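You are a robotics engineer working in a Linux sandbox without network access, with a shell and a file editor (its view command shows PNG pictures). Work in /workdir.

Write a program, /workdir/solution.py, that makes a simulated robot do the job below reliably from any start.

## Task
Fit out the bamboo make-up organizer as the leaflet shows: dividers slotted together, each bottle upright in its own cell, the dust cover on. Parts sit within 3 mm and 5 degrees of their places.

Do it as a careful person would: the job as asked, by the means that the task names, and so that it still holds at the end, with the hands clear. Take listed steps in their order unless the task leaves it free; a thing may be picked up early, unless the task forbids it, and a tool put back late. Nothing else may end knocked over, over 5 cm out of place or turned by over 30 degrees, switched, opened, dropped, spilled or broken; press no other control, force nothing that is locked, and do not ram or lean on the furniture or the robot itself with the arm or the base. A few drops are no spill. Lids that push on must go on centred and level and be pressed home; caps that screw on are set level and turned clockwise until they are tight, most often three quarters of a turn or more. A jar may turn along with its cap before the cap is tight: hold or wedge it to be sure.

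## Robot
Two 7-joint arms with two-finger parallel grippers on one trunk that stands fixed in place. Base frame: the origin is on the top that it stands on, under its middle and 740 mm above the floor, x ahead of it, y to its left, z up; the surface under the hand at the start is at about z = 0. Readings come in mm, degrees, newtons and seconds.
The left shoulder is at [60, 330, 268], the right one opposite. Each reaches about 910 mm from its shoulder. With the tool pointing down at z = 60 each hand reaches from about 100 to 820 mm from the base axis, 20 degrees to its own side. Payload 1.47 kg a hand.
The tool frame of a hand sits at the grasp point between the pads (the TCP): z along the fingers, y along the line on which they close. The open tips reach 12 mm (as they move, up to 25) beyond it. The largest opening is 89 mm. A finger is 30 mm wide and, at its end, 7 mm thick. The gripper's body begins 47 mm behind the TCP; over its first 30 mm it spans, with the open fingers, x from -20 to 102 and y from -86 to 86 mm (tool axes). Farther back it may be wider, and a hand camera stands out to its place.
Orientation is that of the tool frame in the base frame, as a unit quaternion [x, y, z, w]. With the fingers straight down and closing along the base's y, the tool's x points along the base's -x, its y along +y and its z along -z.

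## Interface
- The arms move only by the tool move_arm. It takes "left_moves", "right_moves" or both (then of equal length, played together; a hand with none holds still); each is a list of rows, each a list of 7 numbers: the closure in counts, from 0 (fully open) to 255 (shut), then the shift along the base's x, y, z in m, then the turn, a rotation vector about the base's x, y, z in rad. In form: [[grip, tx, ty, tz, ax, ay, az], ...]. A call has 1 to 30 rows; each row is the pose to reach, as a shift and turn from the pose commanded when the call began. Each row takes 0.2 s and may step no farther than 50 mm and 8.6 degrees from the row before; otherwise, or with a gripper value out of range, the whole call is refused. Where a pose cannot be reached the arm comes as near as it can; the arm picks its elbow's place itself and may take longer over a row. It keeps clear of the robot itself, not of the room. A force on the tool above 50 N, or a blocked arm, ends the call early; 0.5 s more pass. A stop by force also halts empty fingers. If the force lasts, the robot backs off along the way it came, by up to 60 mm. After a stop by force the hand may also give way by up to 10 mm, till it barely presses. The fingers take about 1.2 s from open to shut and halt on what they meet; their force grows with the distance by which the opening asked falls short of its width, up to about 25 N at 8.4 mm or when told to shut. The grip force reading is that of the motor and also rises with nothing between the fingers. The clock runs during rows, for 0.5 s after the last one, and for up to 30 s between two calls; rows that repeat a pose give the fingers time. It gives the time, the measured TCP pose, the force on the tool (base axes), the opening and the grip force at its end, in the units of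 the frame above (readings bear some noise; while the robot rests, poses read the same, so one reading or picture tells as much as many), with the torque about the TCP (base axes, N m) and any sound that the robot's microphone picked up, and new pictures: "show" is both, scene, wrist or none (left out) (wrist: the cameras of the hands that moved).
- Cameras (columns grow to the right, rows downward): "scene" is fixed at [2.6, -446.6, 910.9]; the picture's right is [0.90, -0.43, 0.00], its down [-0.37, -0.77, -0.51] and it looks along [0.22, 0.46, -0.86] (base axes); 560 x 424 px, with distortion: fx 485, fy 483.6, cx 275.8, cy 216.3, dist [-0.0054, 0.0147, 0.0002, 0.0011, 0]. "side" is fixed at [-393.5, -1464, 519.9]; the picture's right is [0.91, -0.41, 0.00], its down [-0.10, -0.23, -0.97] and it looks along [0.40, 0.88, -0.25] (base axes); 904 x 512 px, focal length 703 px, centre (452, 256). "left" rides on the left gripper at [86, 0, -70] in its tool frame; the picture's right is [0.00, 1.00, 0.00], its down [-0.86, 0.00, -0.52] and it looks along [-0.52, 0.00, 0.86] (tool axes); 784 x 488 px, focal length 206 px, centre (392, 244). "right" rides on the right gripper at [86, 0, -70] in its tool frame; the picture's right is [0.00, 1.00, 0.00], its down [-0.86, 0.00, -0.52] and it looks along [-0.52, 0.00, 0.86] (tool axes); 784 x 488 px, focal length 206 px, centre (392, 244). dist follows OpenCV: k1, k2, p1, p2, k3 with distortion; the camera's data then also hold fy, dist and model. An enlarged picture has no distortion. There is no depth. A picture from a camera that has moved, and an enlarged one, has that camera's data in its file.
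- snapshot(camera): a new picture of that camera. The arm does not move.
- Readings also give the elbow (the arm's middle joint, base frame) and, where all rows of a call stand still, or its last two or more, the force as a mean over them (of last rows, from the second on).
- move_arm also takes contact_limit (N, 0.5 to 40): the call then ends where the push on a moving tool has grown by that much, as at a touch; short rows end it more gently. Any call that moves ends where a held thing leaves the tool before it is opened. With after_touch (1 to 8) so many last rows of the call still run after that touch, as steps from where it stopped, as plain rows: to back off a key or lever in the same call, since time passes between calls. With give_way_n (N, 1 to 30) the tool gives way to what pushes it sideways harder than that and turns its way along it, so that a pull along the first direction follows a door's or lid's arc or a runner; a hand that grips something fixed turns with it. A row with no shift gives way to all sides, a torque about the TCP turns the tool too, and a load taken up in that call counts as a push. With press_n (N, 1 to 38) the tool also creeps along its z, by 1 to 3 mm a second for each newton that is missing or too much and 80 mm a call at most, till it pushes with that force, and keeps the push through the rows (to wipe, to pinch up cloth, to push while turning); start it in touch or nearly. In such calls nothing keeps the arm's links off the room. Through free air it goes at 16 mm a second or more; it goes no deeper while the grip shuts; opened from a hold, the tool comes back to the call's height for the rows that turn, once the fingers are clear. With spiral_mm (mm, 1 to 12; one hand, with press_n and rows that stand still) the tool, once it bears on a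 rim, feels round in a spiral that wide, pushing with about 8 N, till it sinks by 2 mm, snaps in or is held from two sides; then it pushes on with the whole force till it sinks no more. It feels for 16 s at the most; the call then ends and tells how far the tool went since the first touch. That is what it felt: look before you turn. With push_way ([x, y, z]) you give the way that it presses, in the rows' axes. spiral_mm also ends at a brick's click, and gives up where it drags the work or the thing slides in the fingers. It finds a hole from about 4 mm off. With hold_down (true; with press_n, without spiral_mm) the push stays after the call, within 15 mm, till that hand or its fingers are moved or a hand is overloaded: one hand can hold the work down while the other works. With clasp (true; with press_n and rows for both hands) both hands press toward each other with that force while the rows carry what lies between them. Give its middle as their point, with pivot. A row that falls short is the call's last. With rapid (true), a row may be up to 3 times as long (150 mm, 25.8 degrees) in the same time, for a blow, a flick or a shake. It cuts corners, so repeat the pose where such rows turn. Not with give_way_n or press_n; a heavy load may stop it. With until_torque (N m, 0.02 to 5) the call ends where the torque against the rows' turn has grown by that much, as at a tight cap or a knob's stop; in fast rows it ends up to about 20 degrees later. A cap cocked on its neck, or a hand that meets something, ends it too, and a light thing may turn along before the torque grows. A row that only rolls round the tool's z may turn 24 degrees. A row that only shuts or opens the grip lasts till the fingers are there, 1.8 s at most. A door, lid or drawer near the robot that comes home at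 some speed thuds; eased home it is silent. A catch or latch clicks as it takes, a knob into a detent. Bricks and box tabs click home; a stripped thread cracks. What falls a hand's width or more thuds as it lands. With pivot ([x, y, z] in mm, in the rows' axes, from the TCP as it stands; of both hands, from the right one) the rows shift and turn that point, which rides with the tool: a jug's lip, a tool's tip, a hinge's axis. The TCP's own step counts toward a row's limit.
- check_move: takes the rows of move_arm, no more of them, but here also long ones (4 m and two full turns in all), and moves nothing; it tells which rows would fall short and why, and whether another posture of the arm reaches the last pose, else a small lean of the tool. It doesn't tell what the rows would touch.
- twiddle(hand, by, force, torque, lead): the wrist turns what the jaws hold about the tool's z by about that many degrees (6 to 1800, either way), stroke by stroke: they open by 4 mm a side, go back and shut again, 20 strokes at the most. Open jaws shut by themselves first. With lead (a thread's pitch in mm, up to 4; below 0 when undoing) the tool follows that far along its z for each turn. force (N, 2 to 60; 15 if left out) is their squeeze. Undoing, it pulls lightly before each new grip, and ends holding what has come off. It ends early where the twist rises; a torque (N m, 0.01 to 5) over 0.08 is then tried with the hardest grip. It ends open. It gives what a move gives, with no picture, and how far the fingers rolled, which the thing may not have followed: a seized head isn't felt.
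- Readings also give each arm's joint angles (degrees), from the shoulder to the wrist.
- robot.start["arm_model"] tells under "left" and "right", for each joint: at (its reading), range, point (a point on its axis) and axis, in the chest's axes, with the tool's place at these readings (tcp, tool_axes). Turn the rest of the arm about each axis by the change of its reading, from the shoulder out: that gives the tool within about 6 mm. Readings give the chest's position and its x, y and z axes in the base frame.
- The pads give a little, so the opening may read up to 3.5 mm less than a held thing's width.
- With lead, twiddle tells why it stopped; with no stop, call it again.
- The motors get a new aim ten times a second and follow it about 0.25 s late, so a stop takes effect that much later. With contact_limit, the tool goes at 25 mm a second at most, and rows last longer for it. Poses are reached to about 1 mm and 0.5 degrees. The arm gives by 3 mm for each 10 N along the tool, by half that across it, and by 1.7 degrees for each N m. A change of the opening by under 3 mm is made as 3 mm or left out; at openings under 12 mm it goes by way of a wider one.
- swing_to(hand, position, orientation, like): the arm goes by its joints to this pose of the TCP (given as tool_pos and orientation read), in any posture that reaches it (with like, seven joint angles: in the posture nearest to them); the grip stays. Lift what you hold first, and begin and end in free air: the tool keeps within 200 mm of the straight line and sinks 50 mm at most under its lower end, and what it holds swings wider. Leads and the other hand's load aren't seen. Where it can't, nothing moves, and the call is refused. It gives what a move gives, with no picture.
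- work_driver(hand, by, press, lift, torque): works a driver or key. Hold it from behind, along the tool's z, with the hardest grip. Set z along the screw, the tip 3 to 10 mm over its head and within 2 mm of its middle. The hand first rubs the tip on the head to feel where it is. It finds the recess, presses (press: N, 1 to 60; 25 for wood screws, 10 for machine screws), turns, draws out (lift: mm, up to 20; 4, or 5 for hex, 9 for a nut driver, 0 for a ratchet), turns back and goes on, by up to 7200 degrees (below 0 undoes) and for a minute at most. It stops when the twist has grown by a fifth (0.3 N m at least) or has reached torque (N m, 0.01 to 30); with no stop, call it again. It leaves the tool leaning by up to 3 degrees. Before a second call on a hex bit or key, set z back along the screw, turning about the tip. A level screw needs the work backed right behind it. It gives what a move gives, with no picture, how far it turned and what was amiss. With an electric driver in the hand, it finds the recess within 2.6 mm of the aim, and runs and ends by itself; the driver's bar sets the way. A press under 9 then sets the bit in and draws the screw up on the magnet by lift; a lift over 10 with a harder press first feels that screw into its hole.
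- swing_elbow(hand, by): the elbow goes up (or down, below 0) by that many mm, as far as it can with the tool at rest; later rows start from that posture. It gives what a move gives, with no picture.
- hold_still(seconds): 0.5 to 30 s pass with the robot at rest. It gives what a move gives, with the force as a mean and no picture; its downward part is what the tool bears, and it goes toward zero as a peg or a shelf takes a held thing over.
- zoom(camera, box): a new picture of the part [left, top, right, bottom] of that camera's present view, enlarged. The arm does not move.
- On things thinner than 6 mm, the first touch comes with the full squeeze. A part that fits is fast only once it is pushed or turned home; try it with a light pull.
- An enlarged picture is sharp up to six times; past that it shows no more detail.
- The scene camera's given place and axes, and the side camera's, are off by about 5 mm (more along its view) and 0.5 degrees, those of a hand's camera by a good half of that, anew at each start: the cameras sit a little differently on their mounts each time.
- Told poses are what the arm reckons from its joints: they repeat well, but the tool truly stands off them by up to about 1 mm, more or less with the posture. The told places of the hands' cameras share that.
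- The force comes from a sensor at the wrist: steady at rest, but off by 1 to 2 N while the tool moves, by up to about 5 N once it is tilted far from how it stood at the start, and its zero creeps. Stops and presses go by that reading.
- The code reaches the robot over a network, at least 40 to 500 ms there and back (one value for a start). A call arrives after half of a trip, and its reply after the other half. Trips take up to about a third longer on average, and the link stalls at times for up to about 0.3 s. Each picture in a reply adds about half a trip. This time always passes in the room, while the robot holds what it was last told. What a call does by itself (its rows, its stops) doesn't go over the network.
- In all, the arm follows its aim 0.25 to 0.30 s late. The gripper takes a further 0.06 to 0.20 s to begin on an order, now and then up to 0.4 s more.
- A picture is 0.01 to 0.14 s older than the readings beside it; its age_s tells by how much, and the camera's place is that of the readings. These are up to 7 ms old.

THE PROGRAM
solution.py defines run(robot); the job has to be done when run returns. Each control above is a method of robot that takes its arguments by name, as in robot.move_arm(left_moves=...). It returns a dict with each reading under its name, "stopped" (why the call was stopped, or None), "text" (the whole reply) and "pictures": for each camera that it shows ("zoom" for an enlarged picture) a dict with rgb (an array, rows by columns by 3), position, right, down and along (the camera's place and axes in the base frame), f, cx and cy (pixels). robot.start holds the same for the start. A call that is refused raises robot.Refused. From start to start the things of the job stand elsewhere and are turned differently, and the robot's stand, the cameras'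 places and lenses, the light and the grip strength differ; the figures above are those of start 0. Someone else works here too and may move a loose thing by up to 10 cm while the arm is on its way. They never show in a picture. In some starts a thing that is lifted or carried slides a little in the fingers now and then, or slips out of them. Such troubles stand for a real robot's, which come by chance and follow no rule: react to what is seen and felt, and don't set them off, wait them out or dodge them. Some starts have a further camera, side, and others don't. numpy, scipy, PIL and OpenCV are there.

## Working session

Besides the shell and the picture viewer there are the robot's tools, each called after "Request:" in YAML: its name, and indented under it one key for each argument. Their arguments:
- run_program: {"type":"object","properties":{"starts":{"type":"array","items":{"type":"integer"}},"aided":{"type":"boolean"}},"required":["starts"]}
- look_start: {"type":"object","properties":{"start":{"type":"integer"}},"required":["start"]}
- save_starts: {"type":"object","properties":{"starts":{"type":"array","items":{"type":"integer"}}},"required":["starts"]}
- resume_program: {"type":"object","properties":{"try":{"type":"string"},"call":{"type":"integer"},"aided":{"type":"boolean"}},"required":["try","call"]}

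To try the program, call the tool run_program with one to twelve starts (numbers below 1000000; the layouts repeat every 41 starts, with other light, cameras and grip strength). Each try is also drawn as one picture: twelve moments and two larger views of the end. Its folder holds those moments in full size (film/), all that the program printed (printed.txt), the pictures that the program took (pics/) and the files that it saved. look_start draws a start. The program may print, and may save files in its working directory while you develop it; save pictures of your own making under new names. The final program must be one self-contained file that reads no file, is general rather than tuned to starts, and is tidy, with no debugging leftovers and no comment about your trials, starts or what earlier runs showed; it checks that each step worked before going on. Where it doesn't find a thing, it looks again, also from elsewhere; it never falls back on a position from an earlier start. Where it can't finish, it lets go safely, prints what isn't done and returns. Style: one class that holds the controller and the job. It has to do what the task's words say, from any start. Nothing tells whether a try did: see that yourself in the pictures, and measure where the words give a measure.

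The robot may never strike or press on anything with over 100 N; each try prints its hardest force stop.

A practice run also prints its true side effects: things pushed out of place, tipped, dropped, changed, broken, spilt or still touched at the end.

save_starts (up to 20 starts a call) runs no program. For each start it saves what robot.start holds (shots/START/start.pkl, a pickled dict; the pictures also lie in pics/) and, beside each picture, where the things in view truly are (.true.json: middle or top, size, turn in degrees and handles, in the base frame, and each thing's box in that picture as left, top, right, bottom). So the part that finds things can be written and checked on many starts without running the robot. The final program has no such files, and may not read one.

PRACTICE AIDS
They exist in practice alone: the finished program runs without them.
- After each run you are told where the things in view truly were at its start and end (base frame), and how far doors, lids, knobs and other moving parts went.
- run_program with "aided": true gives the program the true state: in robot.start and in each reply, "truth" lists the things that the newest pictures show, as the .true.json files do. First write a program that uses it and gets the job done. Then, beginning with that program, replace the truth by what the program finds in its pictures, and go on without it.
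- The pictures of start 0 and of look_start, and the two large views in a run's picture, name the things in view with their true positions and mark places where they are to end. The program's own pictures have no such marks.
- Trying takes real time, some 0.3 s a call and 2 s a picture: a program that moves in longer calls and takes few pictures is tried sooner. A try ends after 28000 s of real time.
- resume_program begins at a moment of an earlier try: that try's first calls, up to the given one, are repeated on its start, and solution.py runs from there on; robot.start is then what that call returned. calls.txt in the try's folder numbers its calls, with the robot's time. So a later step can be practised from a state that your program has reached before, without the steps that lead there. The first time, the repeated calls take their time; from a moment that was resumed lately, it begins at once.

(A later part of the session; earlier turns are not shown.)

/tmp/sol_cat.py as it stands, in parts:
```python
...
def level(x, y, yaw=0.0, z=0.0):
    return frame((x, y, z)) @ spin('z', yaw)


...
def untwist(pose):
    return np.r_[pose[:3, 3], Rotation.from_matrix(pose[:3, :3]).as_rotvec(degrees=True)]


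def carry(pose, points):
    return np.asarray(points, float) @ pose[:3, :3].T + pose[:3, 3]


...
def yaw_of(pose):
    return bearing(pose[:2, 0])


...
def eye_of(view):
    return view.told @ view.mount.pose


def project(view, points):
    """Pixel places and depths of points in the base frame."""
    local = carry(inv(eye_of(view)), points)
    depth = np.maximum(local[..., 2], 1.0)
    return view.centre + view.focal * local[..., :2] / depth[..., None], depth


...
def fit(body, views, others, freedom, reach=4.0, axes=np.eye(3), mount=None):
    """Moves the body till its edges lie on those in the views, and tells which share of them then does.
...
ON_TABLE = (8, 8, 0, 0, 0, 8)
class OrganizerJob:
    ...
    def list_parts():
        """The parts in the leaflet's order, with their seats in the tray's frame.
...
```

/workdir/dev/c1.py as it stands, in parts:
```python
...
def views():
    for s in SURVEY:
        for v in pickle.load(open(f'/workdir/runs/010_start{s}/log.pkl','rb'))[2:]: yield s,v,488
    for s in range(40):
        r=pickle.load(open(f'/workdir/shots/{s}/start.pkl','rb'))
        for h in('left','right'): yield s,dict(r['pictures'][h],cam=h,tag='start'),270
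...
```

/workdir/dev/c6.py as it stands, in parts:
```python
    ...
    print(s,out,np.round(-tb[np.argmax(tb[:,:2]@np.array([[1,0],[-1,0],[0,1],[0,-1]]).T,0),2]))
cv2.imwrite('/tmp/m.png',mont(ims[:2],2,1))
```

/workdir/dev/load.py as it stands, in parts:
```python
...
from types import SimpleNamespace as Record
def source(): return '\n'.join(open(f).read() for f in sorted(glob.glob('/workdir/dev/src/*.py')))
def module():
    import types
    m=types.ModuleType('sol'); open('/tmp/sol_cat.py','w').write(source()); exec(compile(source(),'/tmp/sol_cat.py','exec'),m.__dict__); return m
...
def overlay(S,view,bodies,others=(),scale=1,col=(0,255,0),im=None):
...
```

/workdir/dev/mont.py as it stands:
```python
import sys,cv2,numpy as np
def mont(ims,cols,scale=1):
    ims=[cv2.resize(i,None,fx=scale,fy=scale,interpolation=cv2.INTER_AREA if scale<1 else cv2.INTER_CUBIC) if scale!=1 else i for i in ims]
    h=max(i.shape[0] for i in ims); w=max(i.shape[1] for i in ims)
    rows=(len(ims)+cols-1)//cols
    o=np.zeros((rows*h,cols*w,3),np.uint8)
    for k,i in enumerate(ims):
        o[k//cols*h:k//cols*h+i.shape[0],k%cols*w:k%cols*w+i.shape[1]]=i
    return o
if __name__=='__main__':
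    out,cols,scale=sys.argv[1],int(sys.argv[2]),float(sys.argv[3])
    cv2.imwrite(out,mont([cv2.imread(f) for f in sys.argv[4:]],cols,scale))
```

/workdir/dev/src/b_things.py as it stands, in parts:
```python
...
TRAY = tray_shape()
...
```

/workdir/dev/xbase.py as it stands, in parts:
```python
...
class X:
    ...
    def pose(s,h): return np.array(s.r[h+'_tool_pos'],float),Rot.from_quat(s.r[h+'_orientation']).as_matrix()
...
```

```bash
cd /workdir; cut -c1-260 runs/011_start0/printed.txt | grep -v "check:" | head -40; grep -c "check:" runs/011_start0/printed.txt;  grep "check:" runs/011_start0/printed.txt | cut -c1-200 | awk 'NR%4==1' | head; tail -22 runs/011_start0/calls.txt | cut -c1-200; cat > dev/show.py <<'E'
"""show.py run views... : overlays of logged views"""
import sys; sys.path.insert(0,'/workdir/dev')
from load import *
from mont import mont
S=module()
def load_run(run):
    L=pickle.load(open(f'/workdir/runs/{run}/log.pkl','rb')); V=[]
    for d in L:
        v=Record(**d); v.rgb=cv2.imdecode(d['rgb'],1); v.mount=Record(pose=d['mount']); v.cache={}; V.append(v)
    return V
PARTS={p.name:p for p in S.OrganizerJob.list_parts()}
def bodies(v): return {n:Record(name=n,shape=S.TRAY if n=='tray' else PARTS[n].shape,pose=p.copy()) for n,p in v.poses.items()}
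if __name__=='__main__':
    V=load_run(sys.argv[1]); ims=[]; raw='raw' in sys.argv
    for i in [int(a) for a in sys.argv[2:] if a!='raw']:
        v=V[i]; B=list(bodies(v).values())
        im=v.rgb[...,::-1].copy() if raw else overlay(S,v,B,B); cv2.putText(im,'%d %s'%(i,v.hand),(5,20),0,.6,(0,0,255),2); ims.append(im)
    n=len(ims); cv2.imwrite('/tmp/m.png',mont(ims,min(n,2 if n<=4 else 3),1 if n<=4 else .75))
E
python3 dev/show.py 011_start0 19 20 21 22
```

```text
[  56|  6|v9] spot wood [np.float64(0.71), np.float64(0.39)]
[  75|  8|v12] calibrate right 0.94 [ 3.09  1.7  -1.31  0.16  0.16 -0.82]
[ 101|  9|v15] calibrate left 0.94 [-1.08 -0.24  0.45  0.01  0.1   0.66]
[ 101| 13|v15] spot walnut [np.float64(0.14), np.float64(0.57)]
[ 101| 14|v15] spot pink [np.float64(0.77), np.float64(0.35), np.float64(0.25), np.float64(0.37), np.float64(0.25)]
[ 101| 15|v15] spot red [np.float64(0.73), np.float64(0.34), np.float64(0.19), np.float64(0.26)]
[ 101| 16|v15] spot purple [np.float64(0.56), np.float64(0.38), np.float64(0.25)]
[ 101| 16|v15] spot blue [np.float64(0.73), np.float64(0.24), np.float64(0.25)]
[ 101| 17|v15] spot orange [np.float64(0.63), np.float64(0.35), np.float64(0.37), np.float64(0.24), np.float64(0.27)]
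[ 101| 17|v15] spot green [np.float64(0.63), np.float64(0.21), np.float64(0.24), np.float64(0.32)]
[ 101| 19|v15] spot cream [np.float64(0.72), np.float64(0.33), np.float64(0.31), np.float64(0.33), np.float64(0.25)]
[ 101| 20|v15] spot beige [np.float64(0.63), np.float64(0.38), np.float64(0.37), np.float64(0.36), np.float64(0.45)]
[ 101| 22|v15] spot brown [np.float64(0.62), np.float64(0.22), np.float64(0.31), np.float64(0.32), np.float64(0.21)]
[ 101| 22|v15] spot wood [np.float64(0.71), np.float64(0.35), np.float64(0.35), np.float64(0.41), np.float64(0.26)]
[ 101| 24|v15] stock {'tray': (439, 54, 100), 'long divider 1': (175, 182, -79), 'long divider 2': (135, 174, -79), 'short divider 1': (253, 198, -79), 'short divider 2': (214, 190, -79), 'cream foundation': (375, -194, 163), 'beige foundation': (437, -214, 11
[ 123| 24|v15] plan long divider 1 left [ 0.  0. 38.] tilt 0.00 rolls -26.57 48.84
[ 130| 24|v16] recheck long divider 1 0.56 [-5.61  0.87 -0.   -0.   -0.   -0.13]
[ 138| 24|v16] grip 4.80
[ 142| 24|v17] recheck tray 0.74 [ 0.55  0.04  0.   -0.    0.    0.02]
[ 142| 24|v17] load 0.88 [ 2.2   0.62  0.19  0.07  0.19 -0.18]
[ 147| 24|v17] left 13.03 [-0.1, -0.2, 0.9] stopped in row 11 (left hand): the force on the tool changed by as much as was asked; the commanded pose now lies on the row's line, as far along as the tool got
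[ 148| 24|v17] left 12.50 [0.2, -0.1, 0.3] stopped in row 3 (left hand): the force on the tool changed by as much as was asked; the commanded pose now lies on the row's line, as far along as the tool got
[ 151| 24|v18] recheck tray 0.75 [ 0.12 -0.45 -0.   -0.   -0.   -0.2 ]
[ 151| 24|v18] seated 0.95 [ 1.8   0.21  4.11 -0.04  0.25 -0.1 ]
[ 151| 26|v18] plan long divider 2 left [ 5.2   0.   40.57] tilt -12.00 rolls -11.04 40.27
[ 156| 26|v19] recheck long divider 2 0.75 [-2.53  1.25 -0.   -0.    0.   -1.42]
[ 163| 26|v19] grip 4.80
[ 168| 26|v20] recheck tray 0.72 [ 0.05  0.8   0.    0.    0.   -0.01]
[ 168| 26|v20] load 0.92 [-0.02  1.14 -0.08 -0.24  0.32 -0.13]
[ 172| 26|v20] left 23.74 [0.3, -0.2, -0.1] stopped in row 9 (left hand): the force on the tool changed by as much as was asked; the commanded pose now lies on the row's line, as far along as the tool got
[ 174| 26|v20] left 13.43 [0.5, -0.2, -0.3] stopped in row 5 (left hand): the force on the tool changed by as much as was asked; the commanded pose now lies on the row's line, as far along as the tool got
[ 176| 26|v21] recheck tray 0.72 [ 0.13  0.21 -0.   -0.   -0.   -0.04]
[ 176| 26|v21] seated 0.89 [ 0.69 -0.06  2.39 -0.1  -0.21 -0.27]
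[ 176| 26|v21] plan short divider 1 left [41.  0. 38.] tilt 0.00 rolls -38.16 130.19
[ 181| 26|v22] recheck short divider 1 0.90 [-0.96  1.73  0.   -0.    0.   -1.54]
[ 188| 26|v22] grip 5.10
Stopped: carry. Not done: short divider 1, short divider 2, cream foundation, beige foundation, brown foundation, pink lacquer, red lacquer, purple lacquer, blue serum, orange serum, green serum, dust cover
END {'move_arm': 59, 'check_move': 67, 'zoom': 21} done 2 time 197.1
37
[  56|  6|v9]   check: right hand would fall short: row 20, 21, 22, 23, 24, 25, 26, 27, 28, 29, 30 (row 20: joint 7 at its end (1 is at the shoulder); short by 3.0 mm and 47.0 degrees; another posture
[  56|  6|v9]   check: right hand would fall short: row 20, 21, 22, 23, 24, 25, 26, 27, 28, 29, 30 (row 20: joint 7 at its end (1 is at the shoulder); short by 6.0 mm and 57.0 degrees; another posture
[  56|  6|v9]   check: right hand would fall short: row 22, 23, 24, 25, 26, 27, 28, 29, 30 (row 22: joint 7 at its end (1 is at the shoulder); short by 2.0 mm and 49.0 degrees; another posture of the 
[  85|  8|v12]   check: left hand would fall short: row 20, 21, 22, 23, 24, 25, 26, 27, 28, 29, 30 (row 20: the arm would meet the robot's body; short by 3.0 mm and 24.0 degrees; another posture of th
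[  85|  8|v12]   check: left hand would fall short: row 20, 21, 22, 23, 24, 25, 26, 27, 28, 29, 30 (row 20: joint 7 at its end (1 is at the shoulder); short by 3.0 mm and 24.0 degrees; another posture
[  85|  8|v12]   check: left hand would fall short: row 22, 23, 24, 25, 26, 27, 28, 29, 30 (row 22: joint 7 at its end (1 is at the shoulder); short by 3.0 mm and 38.0 degrees; another posture of the 
[  85|  8|v12]   check: left hand would fall short: row 18, 19, 20, 21, 22, 23 (row 18: the arm would meet the robot's body; short by 1.0 mm and 20.0 degrees; another posture of the arm reaches the la
[  85|  8|v12]   check: left hand would fall short: row 18, 19, 20, 21, 22 (row 18: the arm would meet the robot's body; short by 1.0 mm and 22.0 degrees; another posture of the arm reaches the last p
[ 189| 26|v22]   check: left hand would fall short: row 23, 24, 25 (row 23: joint 7 at its end (1 is at the shoulder); short by 0.0 mm and 4.0 degrees; another posture of the arm reaches the last pose
[ 189| 27|v22]   check: left hand would fall short: row 25, 26, 27, 28, 29 (row 25: joint 7 at its end (1 is at the shoulder); short by 0.0 mm and 4.0 degrees; another posture of the arm reaches the l
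126 173.6 s move_arm
127 175.0 s move_arm
128 176.3 s move_arm
129 176.4 s zoom
130 176.8 s check_move
131 176.8 s check_move
132 176.9 s check_move
133 180.9 s move_arm
134 180.9 s zoom
135 182.2 s move_arm
136 186.0 s move_arm
137 187.7 s move_arm
138 189.1 s move_arm
139 189.2 s check_move
140 189.3 s check_move
141 189.4 s check_move
142 189.6 s check_move
143 189.7 s check_move
144 189.8 s check_move
145 189.9 s check_move
146 194.5 s move_arm
147 197.1 s move_arm
```

View /tmp/m.png

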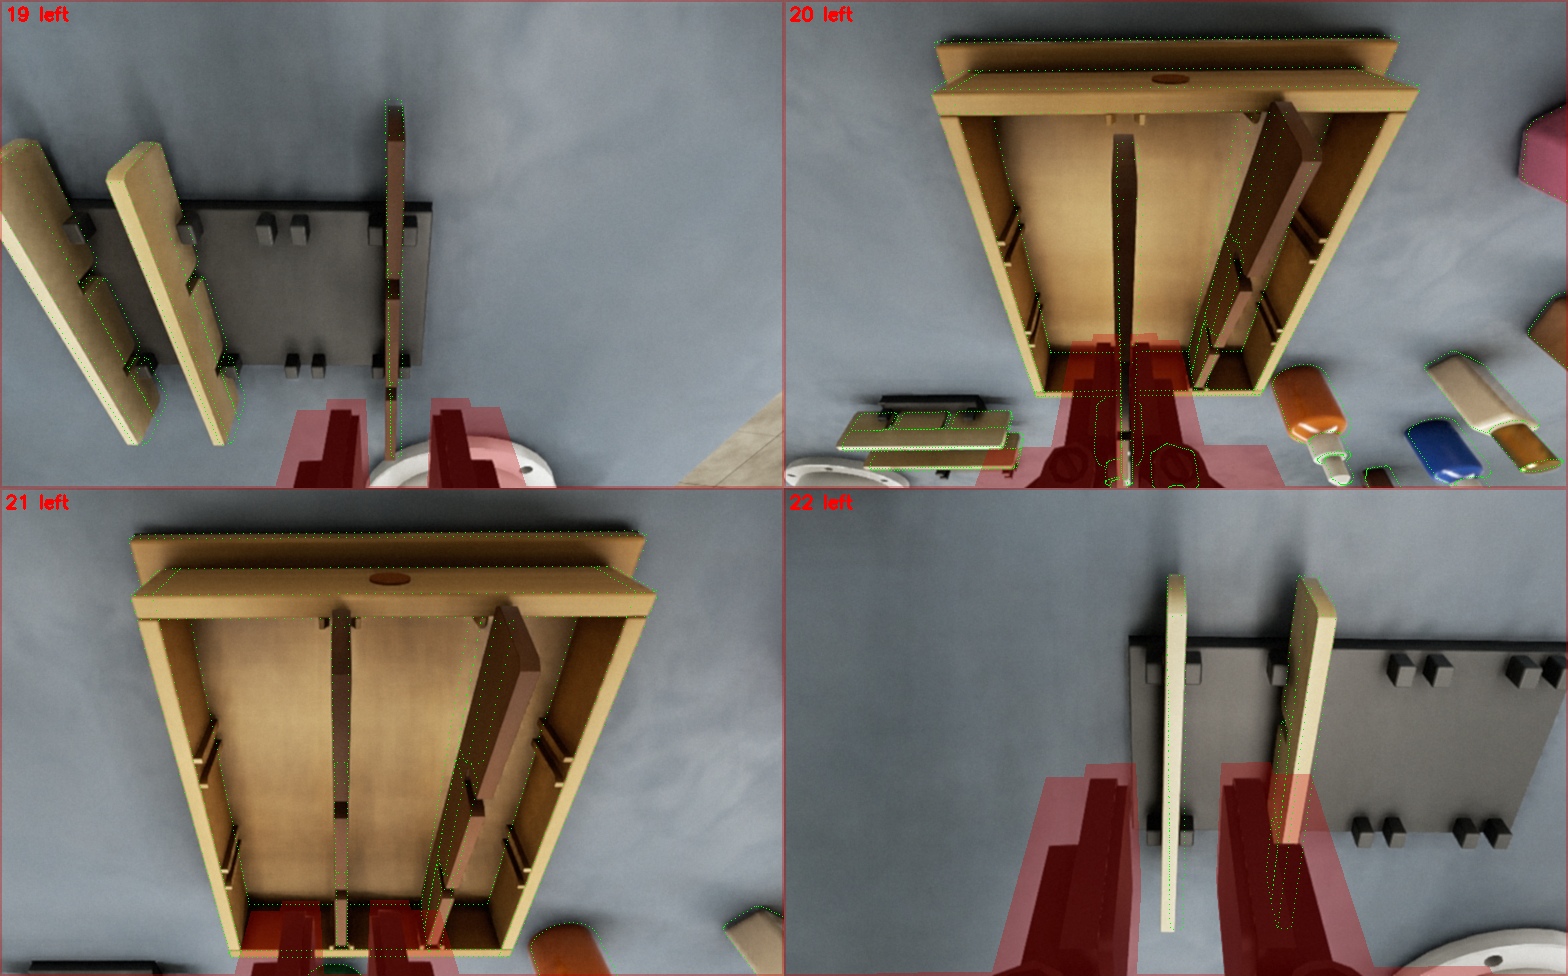

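```bash
cd /workdir; awk '$2>137 && $2<152' runs/011_start0/calls.txt; python3 - <<'E'
import pickle,numpy as np
r=pickle.load(open('/workdir/shots/0/start.pkl','rb'))
for h in('left','right'):
    m=r['arm_model'][h]; print(h,{k:v for k,v in m.items() if k!='joints'} if isinstance(m,dict) else '')
    for j in m['joints']: print('  ',j)
E
cat > solution.py <<'E'
import numpy as np
def run(robot):
    r=robot.start; print(r['left_tool_pos'],r['left_joint angles'],r['right_joint angles'],r['left_opening'])
    for k in range(22):
        r=robot.move_arm(left_moves=[[255,0,0,-.0015,0,0,0]]*3)
        print(k,r['left_tool_pos'],r['left_contact_force'],r['left_moment'],r['stopped'],[l for l in r['text'].split('\n') if 'ound' in l])
        if r['stopped'] or r['left_contact_force'][2]>42: break
    robot.snapshot(camera='left')
    print(r['text'])
E
```

```text
101 137.7 s move_arm
102 139.1 s move_arm
103 139.2 s check_move
104 142.5 s move_arm
105 142.6 s zoom
106 143.9 s move_arm
107 146.6 s move_arm
108 147.9 s move_arm
109 149.4 s move_arm
110 151.0 s move_arm
111 151.1 s zoom
left {'at': [37.32, -14.49, -0.22, 114.03, 0.0, 80.54, -142.87], 'range': [[-175.0, 175.0], [-116.0, 118.0], [-175.0, 175.0], [-3.0, 181.0], [-175.0, 175.0], [-95.0, 178.0], [-175.0, 175.0]], 'point': [[60.0, 330.0, 0.0], [60.0, 330.0, 0.0], [1.7, 374.5, 283.7], [42.2, 343.8, 296.9], [321.8, 132.2, 316.5], [321.8, 132.2, 316.5], [382.3, 86.4, 219.4]], 'axis': [[0.0, 0.0, -1.0], [0.6063, 0.7952, 0.0], [0.199, -0.1517, -0.9682], [0.6034, 0.7974, -0.0009], [-0.7863, 0.5952, 0.1657], [0.6034, 0.7974, -0.001], [0.0017, -0.0001, 1.0]], 'slides': [False, False, False, False, False, False, False], 'tcp': [382.0, 86.4, 69.6], 'tool_axes': [[-1.0, -0.0003, 0.0017], [-0.0003, 1.0, 0.0], [-0.0017, 0.0001,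 -1.0]]}Traceback (most recent call last):
  File "<stdin>", line 5, in <module>
KeyError: 'joints'
```

Request:
resume_program:
  try: "011_start0"
  call: 108
  aided: true

```text
start 0: the program ran to its end; ended at 174 s after 23 calls; force stops 0; side effects: og long1 is still touched; picture: runs/012_start0/film.png
truly, at the start (base frame, mm): bamboo organizer middle [439.0, 53.0, 19.0], turned 101.0 degrees; long brown divider middle [134.0, 176.0, 23.0], turned -81.0 degrees; short cream divider middle [213.0, 189.0, 23.0], turned -81.0 degrees; long brown divider middle [174.0, 182.0, 23.0], turned -81.0 degrees; short cream divider middle [253.0, 195.0, 23.0], turned -81.0 degrees; brown foundation bottle middle [173.0, -283.0, 37.0], turned 122.0 degrees; beige foundation bottle middle [439.0, -215.0, 37.0], turned 117.0 degrees; cream foundation bottle middle [377.0, -198.0, 37.0], turned -18.0 degrees; purple nail lacquer bottle middle [193.0, -25.0, 35.0], turned -23.0 degrees; red nail lacquer bottle middle [358.0, -398.0, 35.0], turned -121.0 degrees; pink nail lacquer bottle middle [531.0, -105.0, 35.0], turned 45.0 degrees; green serum bottle middle [275.0, 43.0, 39.0], turned -53.0 degrees; orange serum bottle middle [342.0, -87.0, 39.0], turned 173.0 degrees; blue serum bottle middle [285.0, -257.0, 39.0], turned -107.0 degrees; clear dust cover middle [527.0, 297.0, 55.0], turned 59.0 degrees; divider holder middle [193.0, 186.0, 9.0], turned -81.0 degrees
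truly, at the end (base frame, mm): bamboo organizer middle [439.0, 53.0, 19.0], turned 101.0 degrees; long brown divider middle [136.0, 175.0, 23.0], turned -80.0 degrees; short cream divider middle [215.0, 190.0, 23.0], turned -80.0 degrees; long brown divider middle [448.0, 22.0, 38.0], turned 10.0 degrees; short cream divider middle [254.0, 197.0, 23.0], turned -80.0 degrees; brown foundation bottle middle [173.0, -283.0, 37.0], turned 122.0 degrees; beige foundation bottle middle [439.0, -215.0, 37.0], turned 117.0 degrees; cream foundation bottle middle [377.0, -198.0, 37.0], turned -18.0 degrees; purple nail lacquer bottle middle [193.0, -25.0, 35.0], turned -23.0 degrees; red nail lacquer bottle middle [358.0, -398.0, 35.0], turned -121.0 degrees; pink nail lacquer bottle middle [531.0, -105.0, 35.0], turned 45.0 degrees; green serum bottle middle [275.0, 43.0, 39.0], turned -53.0 degrees; orange serum bottle middle [342.0, -87.0, 39.0], turned 173.0 degrees; blue serum bottle middle [285.0, -257.0, 39.0], turned -107.0 degrees; clear dust cover middle [527.0, 297.0, 55.0], turned 59.0 degrees; organizer leaflet middle [695.0, -39.0, 133.0], turned -89.0 degrees
[441.4, 22.8, 57.2] [152.3, -53.2, -105.0, 119.1, -61.5, 61.8, 89.5] [-61.6, -45.4, -12.7, 141.5, -9.1, 83.2, 10.2] 4.8
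0 [442.0, 23.7, 56.6] [0.6, -0.4, 0.5] [0.07, 0.04, 0.03] None []
1 [442.1, 23.6, 56.3] [1.2, 0.0, 4.4] [0.07, 0.23, -0.01] None []
2 [442.1, 23.6, 56.3] [0.6, 0.8, 6.4] [0.08, 0.17, -0.01] None []
3 [442.0, 23.5, 56.3] [-0.1, 1.6, 8.7] [0.11, 0.14, 0.01] None []
4 [442.1, 23.4, 56.3] [-1.2, 3.2, 12.9] [0.15, 0.15, 0.03] None []
5 [442.1, 23.3, 56.3] [-1.8, 4.1, 15.1] [0.16, 0.16, 0.04] None []
6 [442.3, 22.8, 56.1] [-3.1, 5.7, 19.1] [0.21, 0.1, 0.07] None []
7 [442.4, 22.7, 54.9] [-3.3, 6.0, 19.4] [0.21, 0.04, 0.06] None []
8 [442.7, 22.9, 53.0] [-2.9, 6.2, 19.4] [0.2, 0.1, 0.03] None []
9 [442.6, 22.7, 51.9] [-3.2, 6.5, 19.5] [0.2, 0.07, 0.01] None []
10 [443.0, 22.7, 50.7] [-3.1, 6.8, 19.4] [0.18, 0.09, 0.0] None []
11 [443.0, 22.5, 48.9] [-2.0, 5.7, 18.6] [0.18, 0.04, -0.02] None []
12 [443.1, 22.7, 48.0] [-2.2, 6.2, 19.9] [0.17, 0.04, -0.03] None []
13 [443.2, 22.6, 46.3] [-2.4, 6.2, 19.8] [0.17, 0.02, -0.04] None []
14 [443.4, 22.5, 45.4] [-2.0, 6.4, 20.5] [0.14, 0.04, -0.06] None []
15 [443.9, 22.4, 43.9] [-1.6, 6.2, 20.4] [0.12, 0.09, -0.07] None []
16 [444.0, 22.3, 42.6] [-0.3, 5.1, 20.6] [0.11, 0.1, -0.09] None []
17 [444.4, 22.3, 40.5] [0.6, 4.7, 19.5] [0.07, 0.13, -0.16] None []
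18 [444.2, 22.4, 38.8] [0.1, 4.8, 19.0] [0.07, 0.05, -0.12] None []
19 [444.3, 22.5, 37.2] [0.0, 5.1, 19.1] [0.08, 0.05, -0.13] None []
20 [444.2, 22.3, 36.1] [0.1, 5.4, 19.3] [0.06, 0.08, -0.13] None []
21 [444.0, 22.4, 34.7] [-0.1, 5.5, 19.1] [0.04, 0.08, -0.13] None []
time_s: 173.5
left_tool_pos: [444.0, 22.4, 34.7]
left_orientation: [0.996, 0.089, 0.004, 0.002]
left_contact_force: [-0.1, 5.5, 19.1]
left_mean force: [-0.24, 5.46, 19.13]
left_moment: [0.04, 0.08, -0.13]
left_opening: 4.8
left_gripper_force: 22.8
left_joint angles: [154.0, -54.9, -108.2, 118.9, -64.3, 59.6, 90.4]
left_elbow: [305.9, 394.0, 423.1]
right_tool_pos: [104.8, -586.5, 299.4]
right_orientation: [0.767, -0.641, 0.001, 0.0]
right_contact_force: [0.1, 0.1, -0.2]
right_mean force: [0.31, 0.09, -0.16]
right_moment: [0.0, 0.02, 0.0]
right_opening: 88.8
right_gripper_force: 0.1
right_joint angles: [-61.6, -45.4, -12.7, 141.5, -9.1, 83.2, 10.2]
right_elbow: [-31.9, -183.1, 509.8]
left joints allow a turn about the tool's z of: [270.0, -100.0]
chest position: [0.0, -0.0, 268.1]
chest axes: [[1.0, 0.0, 0.0003], [0.0, 1.0, 0.0], [-0.0003, 0.0, 1.0]]
```

```bash
cd /workdir; cat > solution.py <<'E'
import numpy as np
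def run(robot):
    r=robot.start
    def mv(dz,n=3,g=255,**k):
        return robot.move_arm(left_moves=[[g,0,0,dz/1000*(i+1)/n,0,0,0] for i in range(n)],**k)
    print(r['left_joint angles'],r['left_elbow'])
    r=robot.swing_elbow(hand='left',by=300); print('elbow',r['left_joint angles'],r['left_elbow'],r['time_s'],r['left_tool_pos'],r['text'][:200])
    r=mv(0,4); r=mv(84-r['left_tool_pos'][2],4); r=mv(-12,6,contact_limit=4); print(r['left_tool_pos'],r['stopped'])
    for k in range(26):
        r=robot.move_arm(left_moves=[[255,0,0,-.0015,0,0,0]]*3)
        print(k,r['left_tool_pos'][2],r['left_contact_force'],r['stopped'],[l for l in r['text'].split('\n') if 'ound' in l])
        if r['stopped'] or r['left_contact_force'][2]>44: break
    mv(60,4)
    robot.snapshot(camera='left')
E
```

```text
(no output)
```

Request:
resume_program:
  try: "011_start0"
  call: 110

```text
start 0: the program ran to its end; ended at 178 s after 23 calls; force stops 1, the hardest at 79 N; side effects: none; picture: runs/013_start0/film.png
truly, at the start (base frame, mm): bamboo organizer middle [439.0, 53.0, 19.0], turned 101.0 degrees; long brown divider middle [134.0, 176.0, 23.0], turned -81.0 degrees; short cream divider middle [213.0, 189.0, 23.0], turned -81.0 degrees; long brown divider middle [174.0, 182.0, 23.0], turned -81.0 degrees; short cream divider middle [253.0, 195.0, 23.0], turned -81.0 degrees; brown foundation bottle middle [173.0, -283.0, 37.0], turned 122.0 degrees; beige foundation bottle middle [439.0, -215.0, 37.0], turned 117.0 degrees; cream foundation bottle middle [377.0, -198.0, 37.0], turned -18.0 degrees; purple nail lacquer bottle middle [193.0, -25.0, 35.0], turned -23.0 degrees; red nail lacquer bottle middle [358.0, -398.0, 35.0],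 turned -121.0 degrees; pink nail lacquer bottle middle [531.0, -105.0, 35.0], turned 45.0 degrees; green serum bottle middle [275.0, 43.0, 39.0], turned -53.0 degrees; orange serum bottle middle [342.0, -87.0, 39.0], turned 173.0 degrees; blue serum bottle middle [285.0, -257.0, 39.0], turned -107.0 degrees; clear dust cover middle [527.0, 297.0, 55.0], turned 59.0 degrees; divider holder middle [193.0, 186.0, 9.0], turned -81.0 degrees
truly, at the end (base frame, mm): bamboo organizer middle [439.0, 53.0, 19.0], turned 101.0 degrees; long brown divider middle [136.0, 175.0, 23.0], turned -80.0 degrees; short cream divider middle [215.0, 190.0, 23.0], turned -80.0 degrees; long brown divider middle [446.0, 42.0, 26.0], turned 34.0 degrees; short cream divider middle [254.0, 197.0, 23.0], turned -80.0 degrees; brown foundation bottle middle [173.0, -283.0, 37.0], turned 122.0 degrees; beige foundation bottle middle [439.0, -215.0, 37.0], turned 117.0 degrees; cream foundation bottle middle [377.0, -198.0, 37.0], turned -18.0 degrees; purple nail lacquer bottle middle [193.0, -25.0, 35.0], turned -23.0 degrees; red nail lacquer bottle middle [358.0, -398.0, 35.0], turned -121.0 degrees; pink nail lacquer bottle middle [531.0, -105.0, 35.0], turned 45.0 degrees; green serum bottle middle [275.0, 43.0, 39.0], turned -53.0 degrees; orange serum bottle middle [342.0, -87.0, 39.0], turned 173.0 degrees; blue serum bottle middle [285.0, -257.0, 39.0], turned -107.0 degrees; clear dust cover middle [527.0, 297.0, 55.0], turned 59.0 degrees; organizer leaflet middle [695.0, -39.0, 133.0], turned -89.0 degrees
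[147.7, -48.5, -95.8, 117.0, -53.3, 68.4, 85.6] [276.0, 405.0, 458.0]
elbow [174.6, -15.3, -133.9, 120.7, -14.5, 49.4, 59.7] [175.0, 303.0, 540.9] 152.5 [441.3, 23.1, 128.7] time_s: 152.5
left_tool_pos: [441.3, 23.1, 128.7]
left_orientation: [0.996, 0.091, 0.0, 0.001]
left_contact_force: [-0.1, -0.3, 0.2]
left_moment: [0.05, -0.01, 0.01]
left_opening: 14.1
left_gripper_fo
[441.9, 23.1, 79.4] stopped in row 5 (left hand): the force on the tool changed by as much as was asked; the commanded pose now lies on the row's line, as far along as the tool got
0 79.1 [-0.1, -0.2, 2.8] None []
1 78.8 [-1.8, -0.1, 6.8] None []
2 78.6 [-1.0, 0.0, 8.0] None []
3 78.5 [-2.2, -0.1, 10.1] None []
4 78.6 [-2.6, -0.5, 13.7] None []
5 78.5 [-3.1, -0.8, 15.3] None []
6 78.3 [-3.3, -1.9, 18.4] None []
7 78.2 [-2.9, -2.6, 19.8] None []
8 78.3 [-3.1, -3.0, 20.9] None []
9 77.5 [-2.0, -5.0, 23.1] None []
10 77.3 [-2.7, -6.7, 24.5] None []
11 77.0 [-2.2, -8.1, 26.0] None []
12 76.3 [-1.4, -9.6, 26.7] None []
13 75.9 [-0.9, -10.9, 26.9] None []
14 75.5 [-0.3, -12.5, 27.9] None []
15 74.1 [0.3, -15.1, 27.2] None []
16 52.7 [0.1, 0.1, 2.0] stopped in row 3 (left hand): the force on the tool passed its limit at 79 N (the readings are from after the stop); the commanded pose is now the measured one []
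```

```bash
cd /workdir; cat > dev/c7.py <<'E'
import sys; sys.path.insert(0,'/workdir/dev')
from show import *
globals().update(S.__dict__)
V=load_run('011_start0'); ims=[]
for i,n in((17,'long divider 1'),(20,'long divider 2')):
    v=V[i]; B=bodies(v); O=list(B.values())
    fit(B['tray'],[v],[b for b in O if b is not B['tray']],(4,4,0,0,0,4),3)
    b=B[n]; p0=b.pose.copy(); q=fit(b,[v],[o for o in O if o is not b],(3,.7,2,.3,2,.5),3,v.aim[:3,:3])
    print(q,untwist(inv(p0)@b.pose),'in tray',untwist(inv(B['tray'].pose)@b.pose),'cam in tray',carry(inv(B['tray'].pose),eye_of(v)[:3,3]),[(t['name'][:5],t['centre'],t['yaw'],t['tilt']) for t in v.truth if 'long' in t['name'] or 'bamb' in t['name']])
    c=project(v,carry(b.pose,[[76,0,30],[-76,0,30]]))[0]; c=c[c[:,1].argmin()].astype(int)
    v.rgb=(255*(v.rgb/255.)**.6).astype(np.uint8)
    im=overlay(S,v,[b,B['tray']],O,scale=6); ims.append(cv2.dilate(im[max(c[1]-45,0)*6:(c[1]+65)*6,(c[0]-35)*6:(c[0]+35)*6],None))
v=V[21]; ims.append(cv2.resize((255*(v.rgb[90:200,310:380,::-1]/255.)**.6).astype(np.uint8),None,fx=6,fy=6,interpolation=cv2.INTER_CUBIC))
ims.append(cv2.resize((255*(v.rgb[90:200,470:550,::-1]/255.)**.6).astype(np.uint8),None,fx=6,fy=6,interpolation=cv2.INTER_CUBIC))
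print([(t['name'][:5],t['centre'],t['yaw'],t['tilt'],t['foot_top_z']) for t in v.truth if 'long' in t['name']])
cv2.imwrite('/tmp/m.png',mont(ims,4,1))
E
python3 dev/c7.py
```

```text
0.8772451862379826 [ 2.2   0.62  0.19  0.07  0.19 -0.18] in tray [-30.44  -2.23  60.19   0.2    0.09 -90.19] cam in tray [-29.93 -85.88 167.2 ] [('bambo', [439.0, 53.0, 19.0], 101.0, 0), ('long ', [136.0, 175.0, 23.0], -80.0, 0), ('long ', [450.0, 24.0, 75.0], 10.0, 0)]
0.919095143299893 [-0.02  1.14 -0.08 -0.24  0.32 -0.13] in tray [ 15.59  -0.76  59.92   0.07   0.44 -90.11] cam in tray [  16.23 -105.16  150.82] [('bambo', [439.0, 53.0, 19.0], 101.0, 0), ('long ', [438.0, 69.0, 75.0], 10.0, 0), ('long ', [448.0, 24.0, 38.0], 11.0, 12)]
[('long ', [439.0, 68.0, 38.0], 10.0, 12, [8.0, 68.0]), ('long ', [448.0, 24.0, 38.0], 10.0, 12, [8.0, 68.0])]
```

View /tmp/m.png

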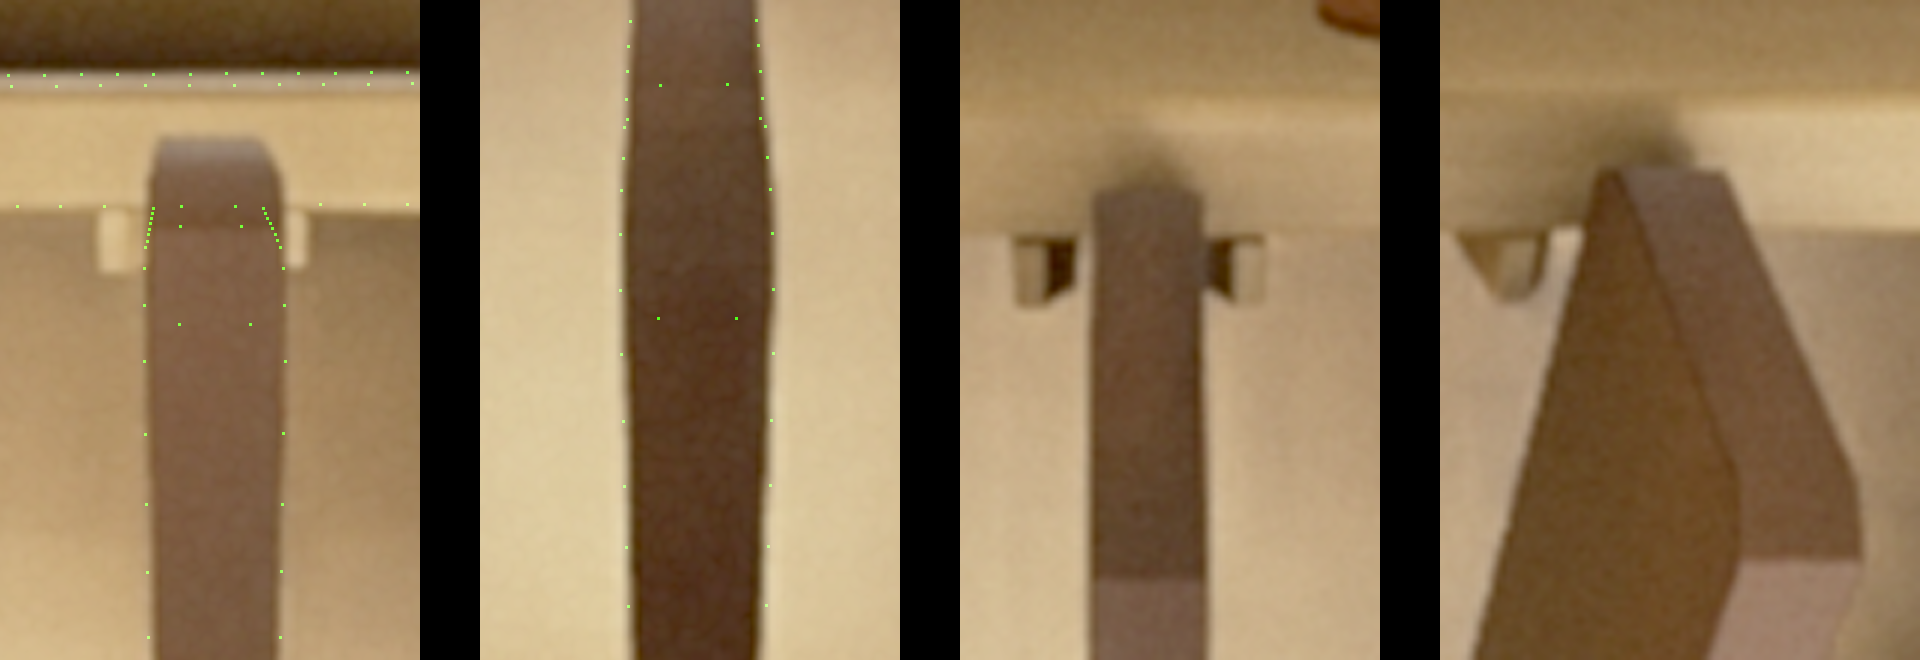

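```bash
cd /workdir
cat > dev/c8.py <<'E'
import sys; sys.path.insert(0,'/workdir/dev')
from show import *
globals().update(S.__dict__)
V=load_run('011_start0')
for i,v in enumerate(V):
    if i>1: print(i,v.hand,'aim->tool',v.tool[:3,3]-v.aim[:3,3],untwist(v.tool@inv(v.aim))[3:],'mount told',untwist(inv(v.tool)@v.told)[:3], np.degrees(np.arcsin((inv(v.tool)@v.told)[0,2])).round(2))
for h,idx,extra in(('right',[10,11,12],[1,6,7,8,9]),('left',[13,14,15],[0,2,3,4,5])):
  for ids in (idx,idx+extra,idx+extra+([17,18,20,21] if h=='left' else [])):
    m=Record(pose=np.eye(4)); b=Record(shape=TRAY,pose=level(439,53,101))
    W=[V[i] for i in ids if V[i].hand==h]
    for v in W: v.mount=m
    for r in(6,2): q=fit(b,W,[],ON_TABLE,r,mount=m)
    print(h,len(W),'%.2f'%q,b.pose[:2,3],'%.2f'%yaw_of(b.pose),untwist(m.pose))
E
python3 dev/c8.py
```

```text
2 left aim->tool [ 0.  -0.2  0.1] [ 0.11 -0.   -0.11] mount told [ 86.4   -0.21 -70.4 ] -31.12
3 left aim->tool [-0.4 -0.1  0. ] [ 0.08 -0.08 -0.16] mount told [ 86.3   -0.04 -69.98] -31.16
4 left aim->tool [ 0.3  0.1 -0.3] [ 0.32 -0.    0.16] mount told [ 86.     0.14 -70.49] -31.16
5 left aim->tool [-0.2  0.6 -0.4] [-0.15  0.07 -0.12] mount told [ 86.21  -0.27 -70.28] -31.17
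6 right aim->tool [0.2 0.2 0.2] [ 0.11 -0.23  0.  ] mount told [ 86.58   0.06 -68.95] -31.19
7 right aim->tool [0.1 0.5 0.3] [-0.16  0.16 -0.  ] mount told [ 86.5   -0.2  -69.16] -31.24
8 right aim->tool [ 0.5 -0.1 -0.2] [-0.08  0.08 -0.08] mount told [ 86.1    0.38 -69.32] -31.04
9 right aim->tool [-0.4 -0.1 -0.3] [ 0.15  0.07 -0.13] mount told [ 85.99  -0.06 -68.88] -31.09
10 right aim->tool [-0.19  0.29  0.  ] [ 0.01 -0.23  0.1 ] mount told [ 86.67   0.27 -69.05] -31.2
11 right aim->tool [0.05 0.06 0.1 ] [0.09 0.24 0.03] mount told [ 86.19   0.31 -69.19] -31.05
12 right aim->tool [-0.15 -0.05 -0.1 ] [-0.23  0.02 -0.16] mount told [ 85.84   0.05 -69.23] -31.06
13 left aim->tool [-0.68 -0.2  -0.2 ] [ 0.18 -0.14  0.16] mount told [ 86.1    0.11 -70.61] -31.2
14 left aim->tool [-0.23  0.09 -0.2 ] [0.   0.   0.09] mount told [ 86.1    0.05 -70.3 ] -31.17
15 left aim->tool [0.11 0.16 0.  ] [ 0.08 -0.08 -0.1 ] mount told [ 86.33   0.25 -70.38] -31.03
16 left aim->tool [-0.2   0.27 -0.4 ] [0.07 0.09 0.08] mount told [ 86.2   -0.13 -70.13] -31.21
17 left aim->tool [ 0.09 -0.13 -0.6 ] [ 0.12 -0.1   0.18] mount told [ 85.96  -0.08 -70.11] -31.16
18 left aim->tool [-0.02  0.23  0.5 ] [-0.02  0.23 -0.  ] mount told [ 86.25   0.44 -70.2 ] -31.09
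19 left aim->tool [-0.22  0.84  0.8 ] [ 0.22  0.15 -0.01] mount told [ 86.19  -0.16 -70.29] -31.15
20 left aim->tool [-0.03  0.64  0.43] [-0.    0.34  0.08] mount told [ 86.2    0.04 -70.33] -31.14
21 left aim->tool [0.22 0.95 0.6 ] [-0.  0.  0.] mount told [ 86.21  -0.07 -70.28] -31.11
22 left aim->tool [0.26 0.95 0.3 ] [0.07 0.09 0.24] mount told [ 86.14  -0.1  -70.43] -31.23
right 3 0.94 [438.75  52.83] 101.58 [ 3.09  1.69 -1.31  0.16  0.17 -0.84]
right 8 0.96 [438.69  52.81] 100.78 [ 3.52  1.04 -1.37  0.01 -0.22 -0.13]
right 8 0.96 [438.69  52.81] 100.78 [ 3.52  1.04 -1.37  0.01 -0.22 -0.13]
left 3 0.94 [438.58  53.65] 100.25 [-1.07 -0.23  0.45  0.02  0.09  0.67]
left 8 0.94 [438.46  53.57] 100.83 [-0.57 -0.63  0.47 -0.08  0.2   0.08]
left 12 0.92 [438.45  53.61] 100.79 [-0.51 -0.71  0.41 -0.1   0.2   0.07]
```

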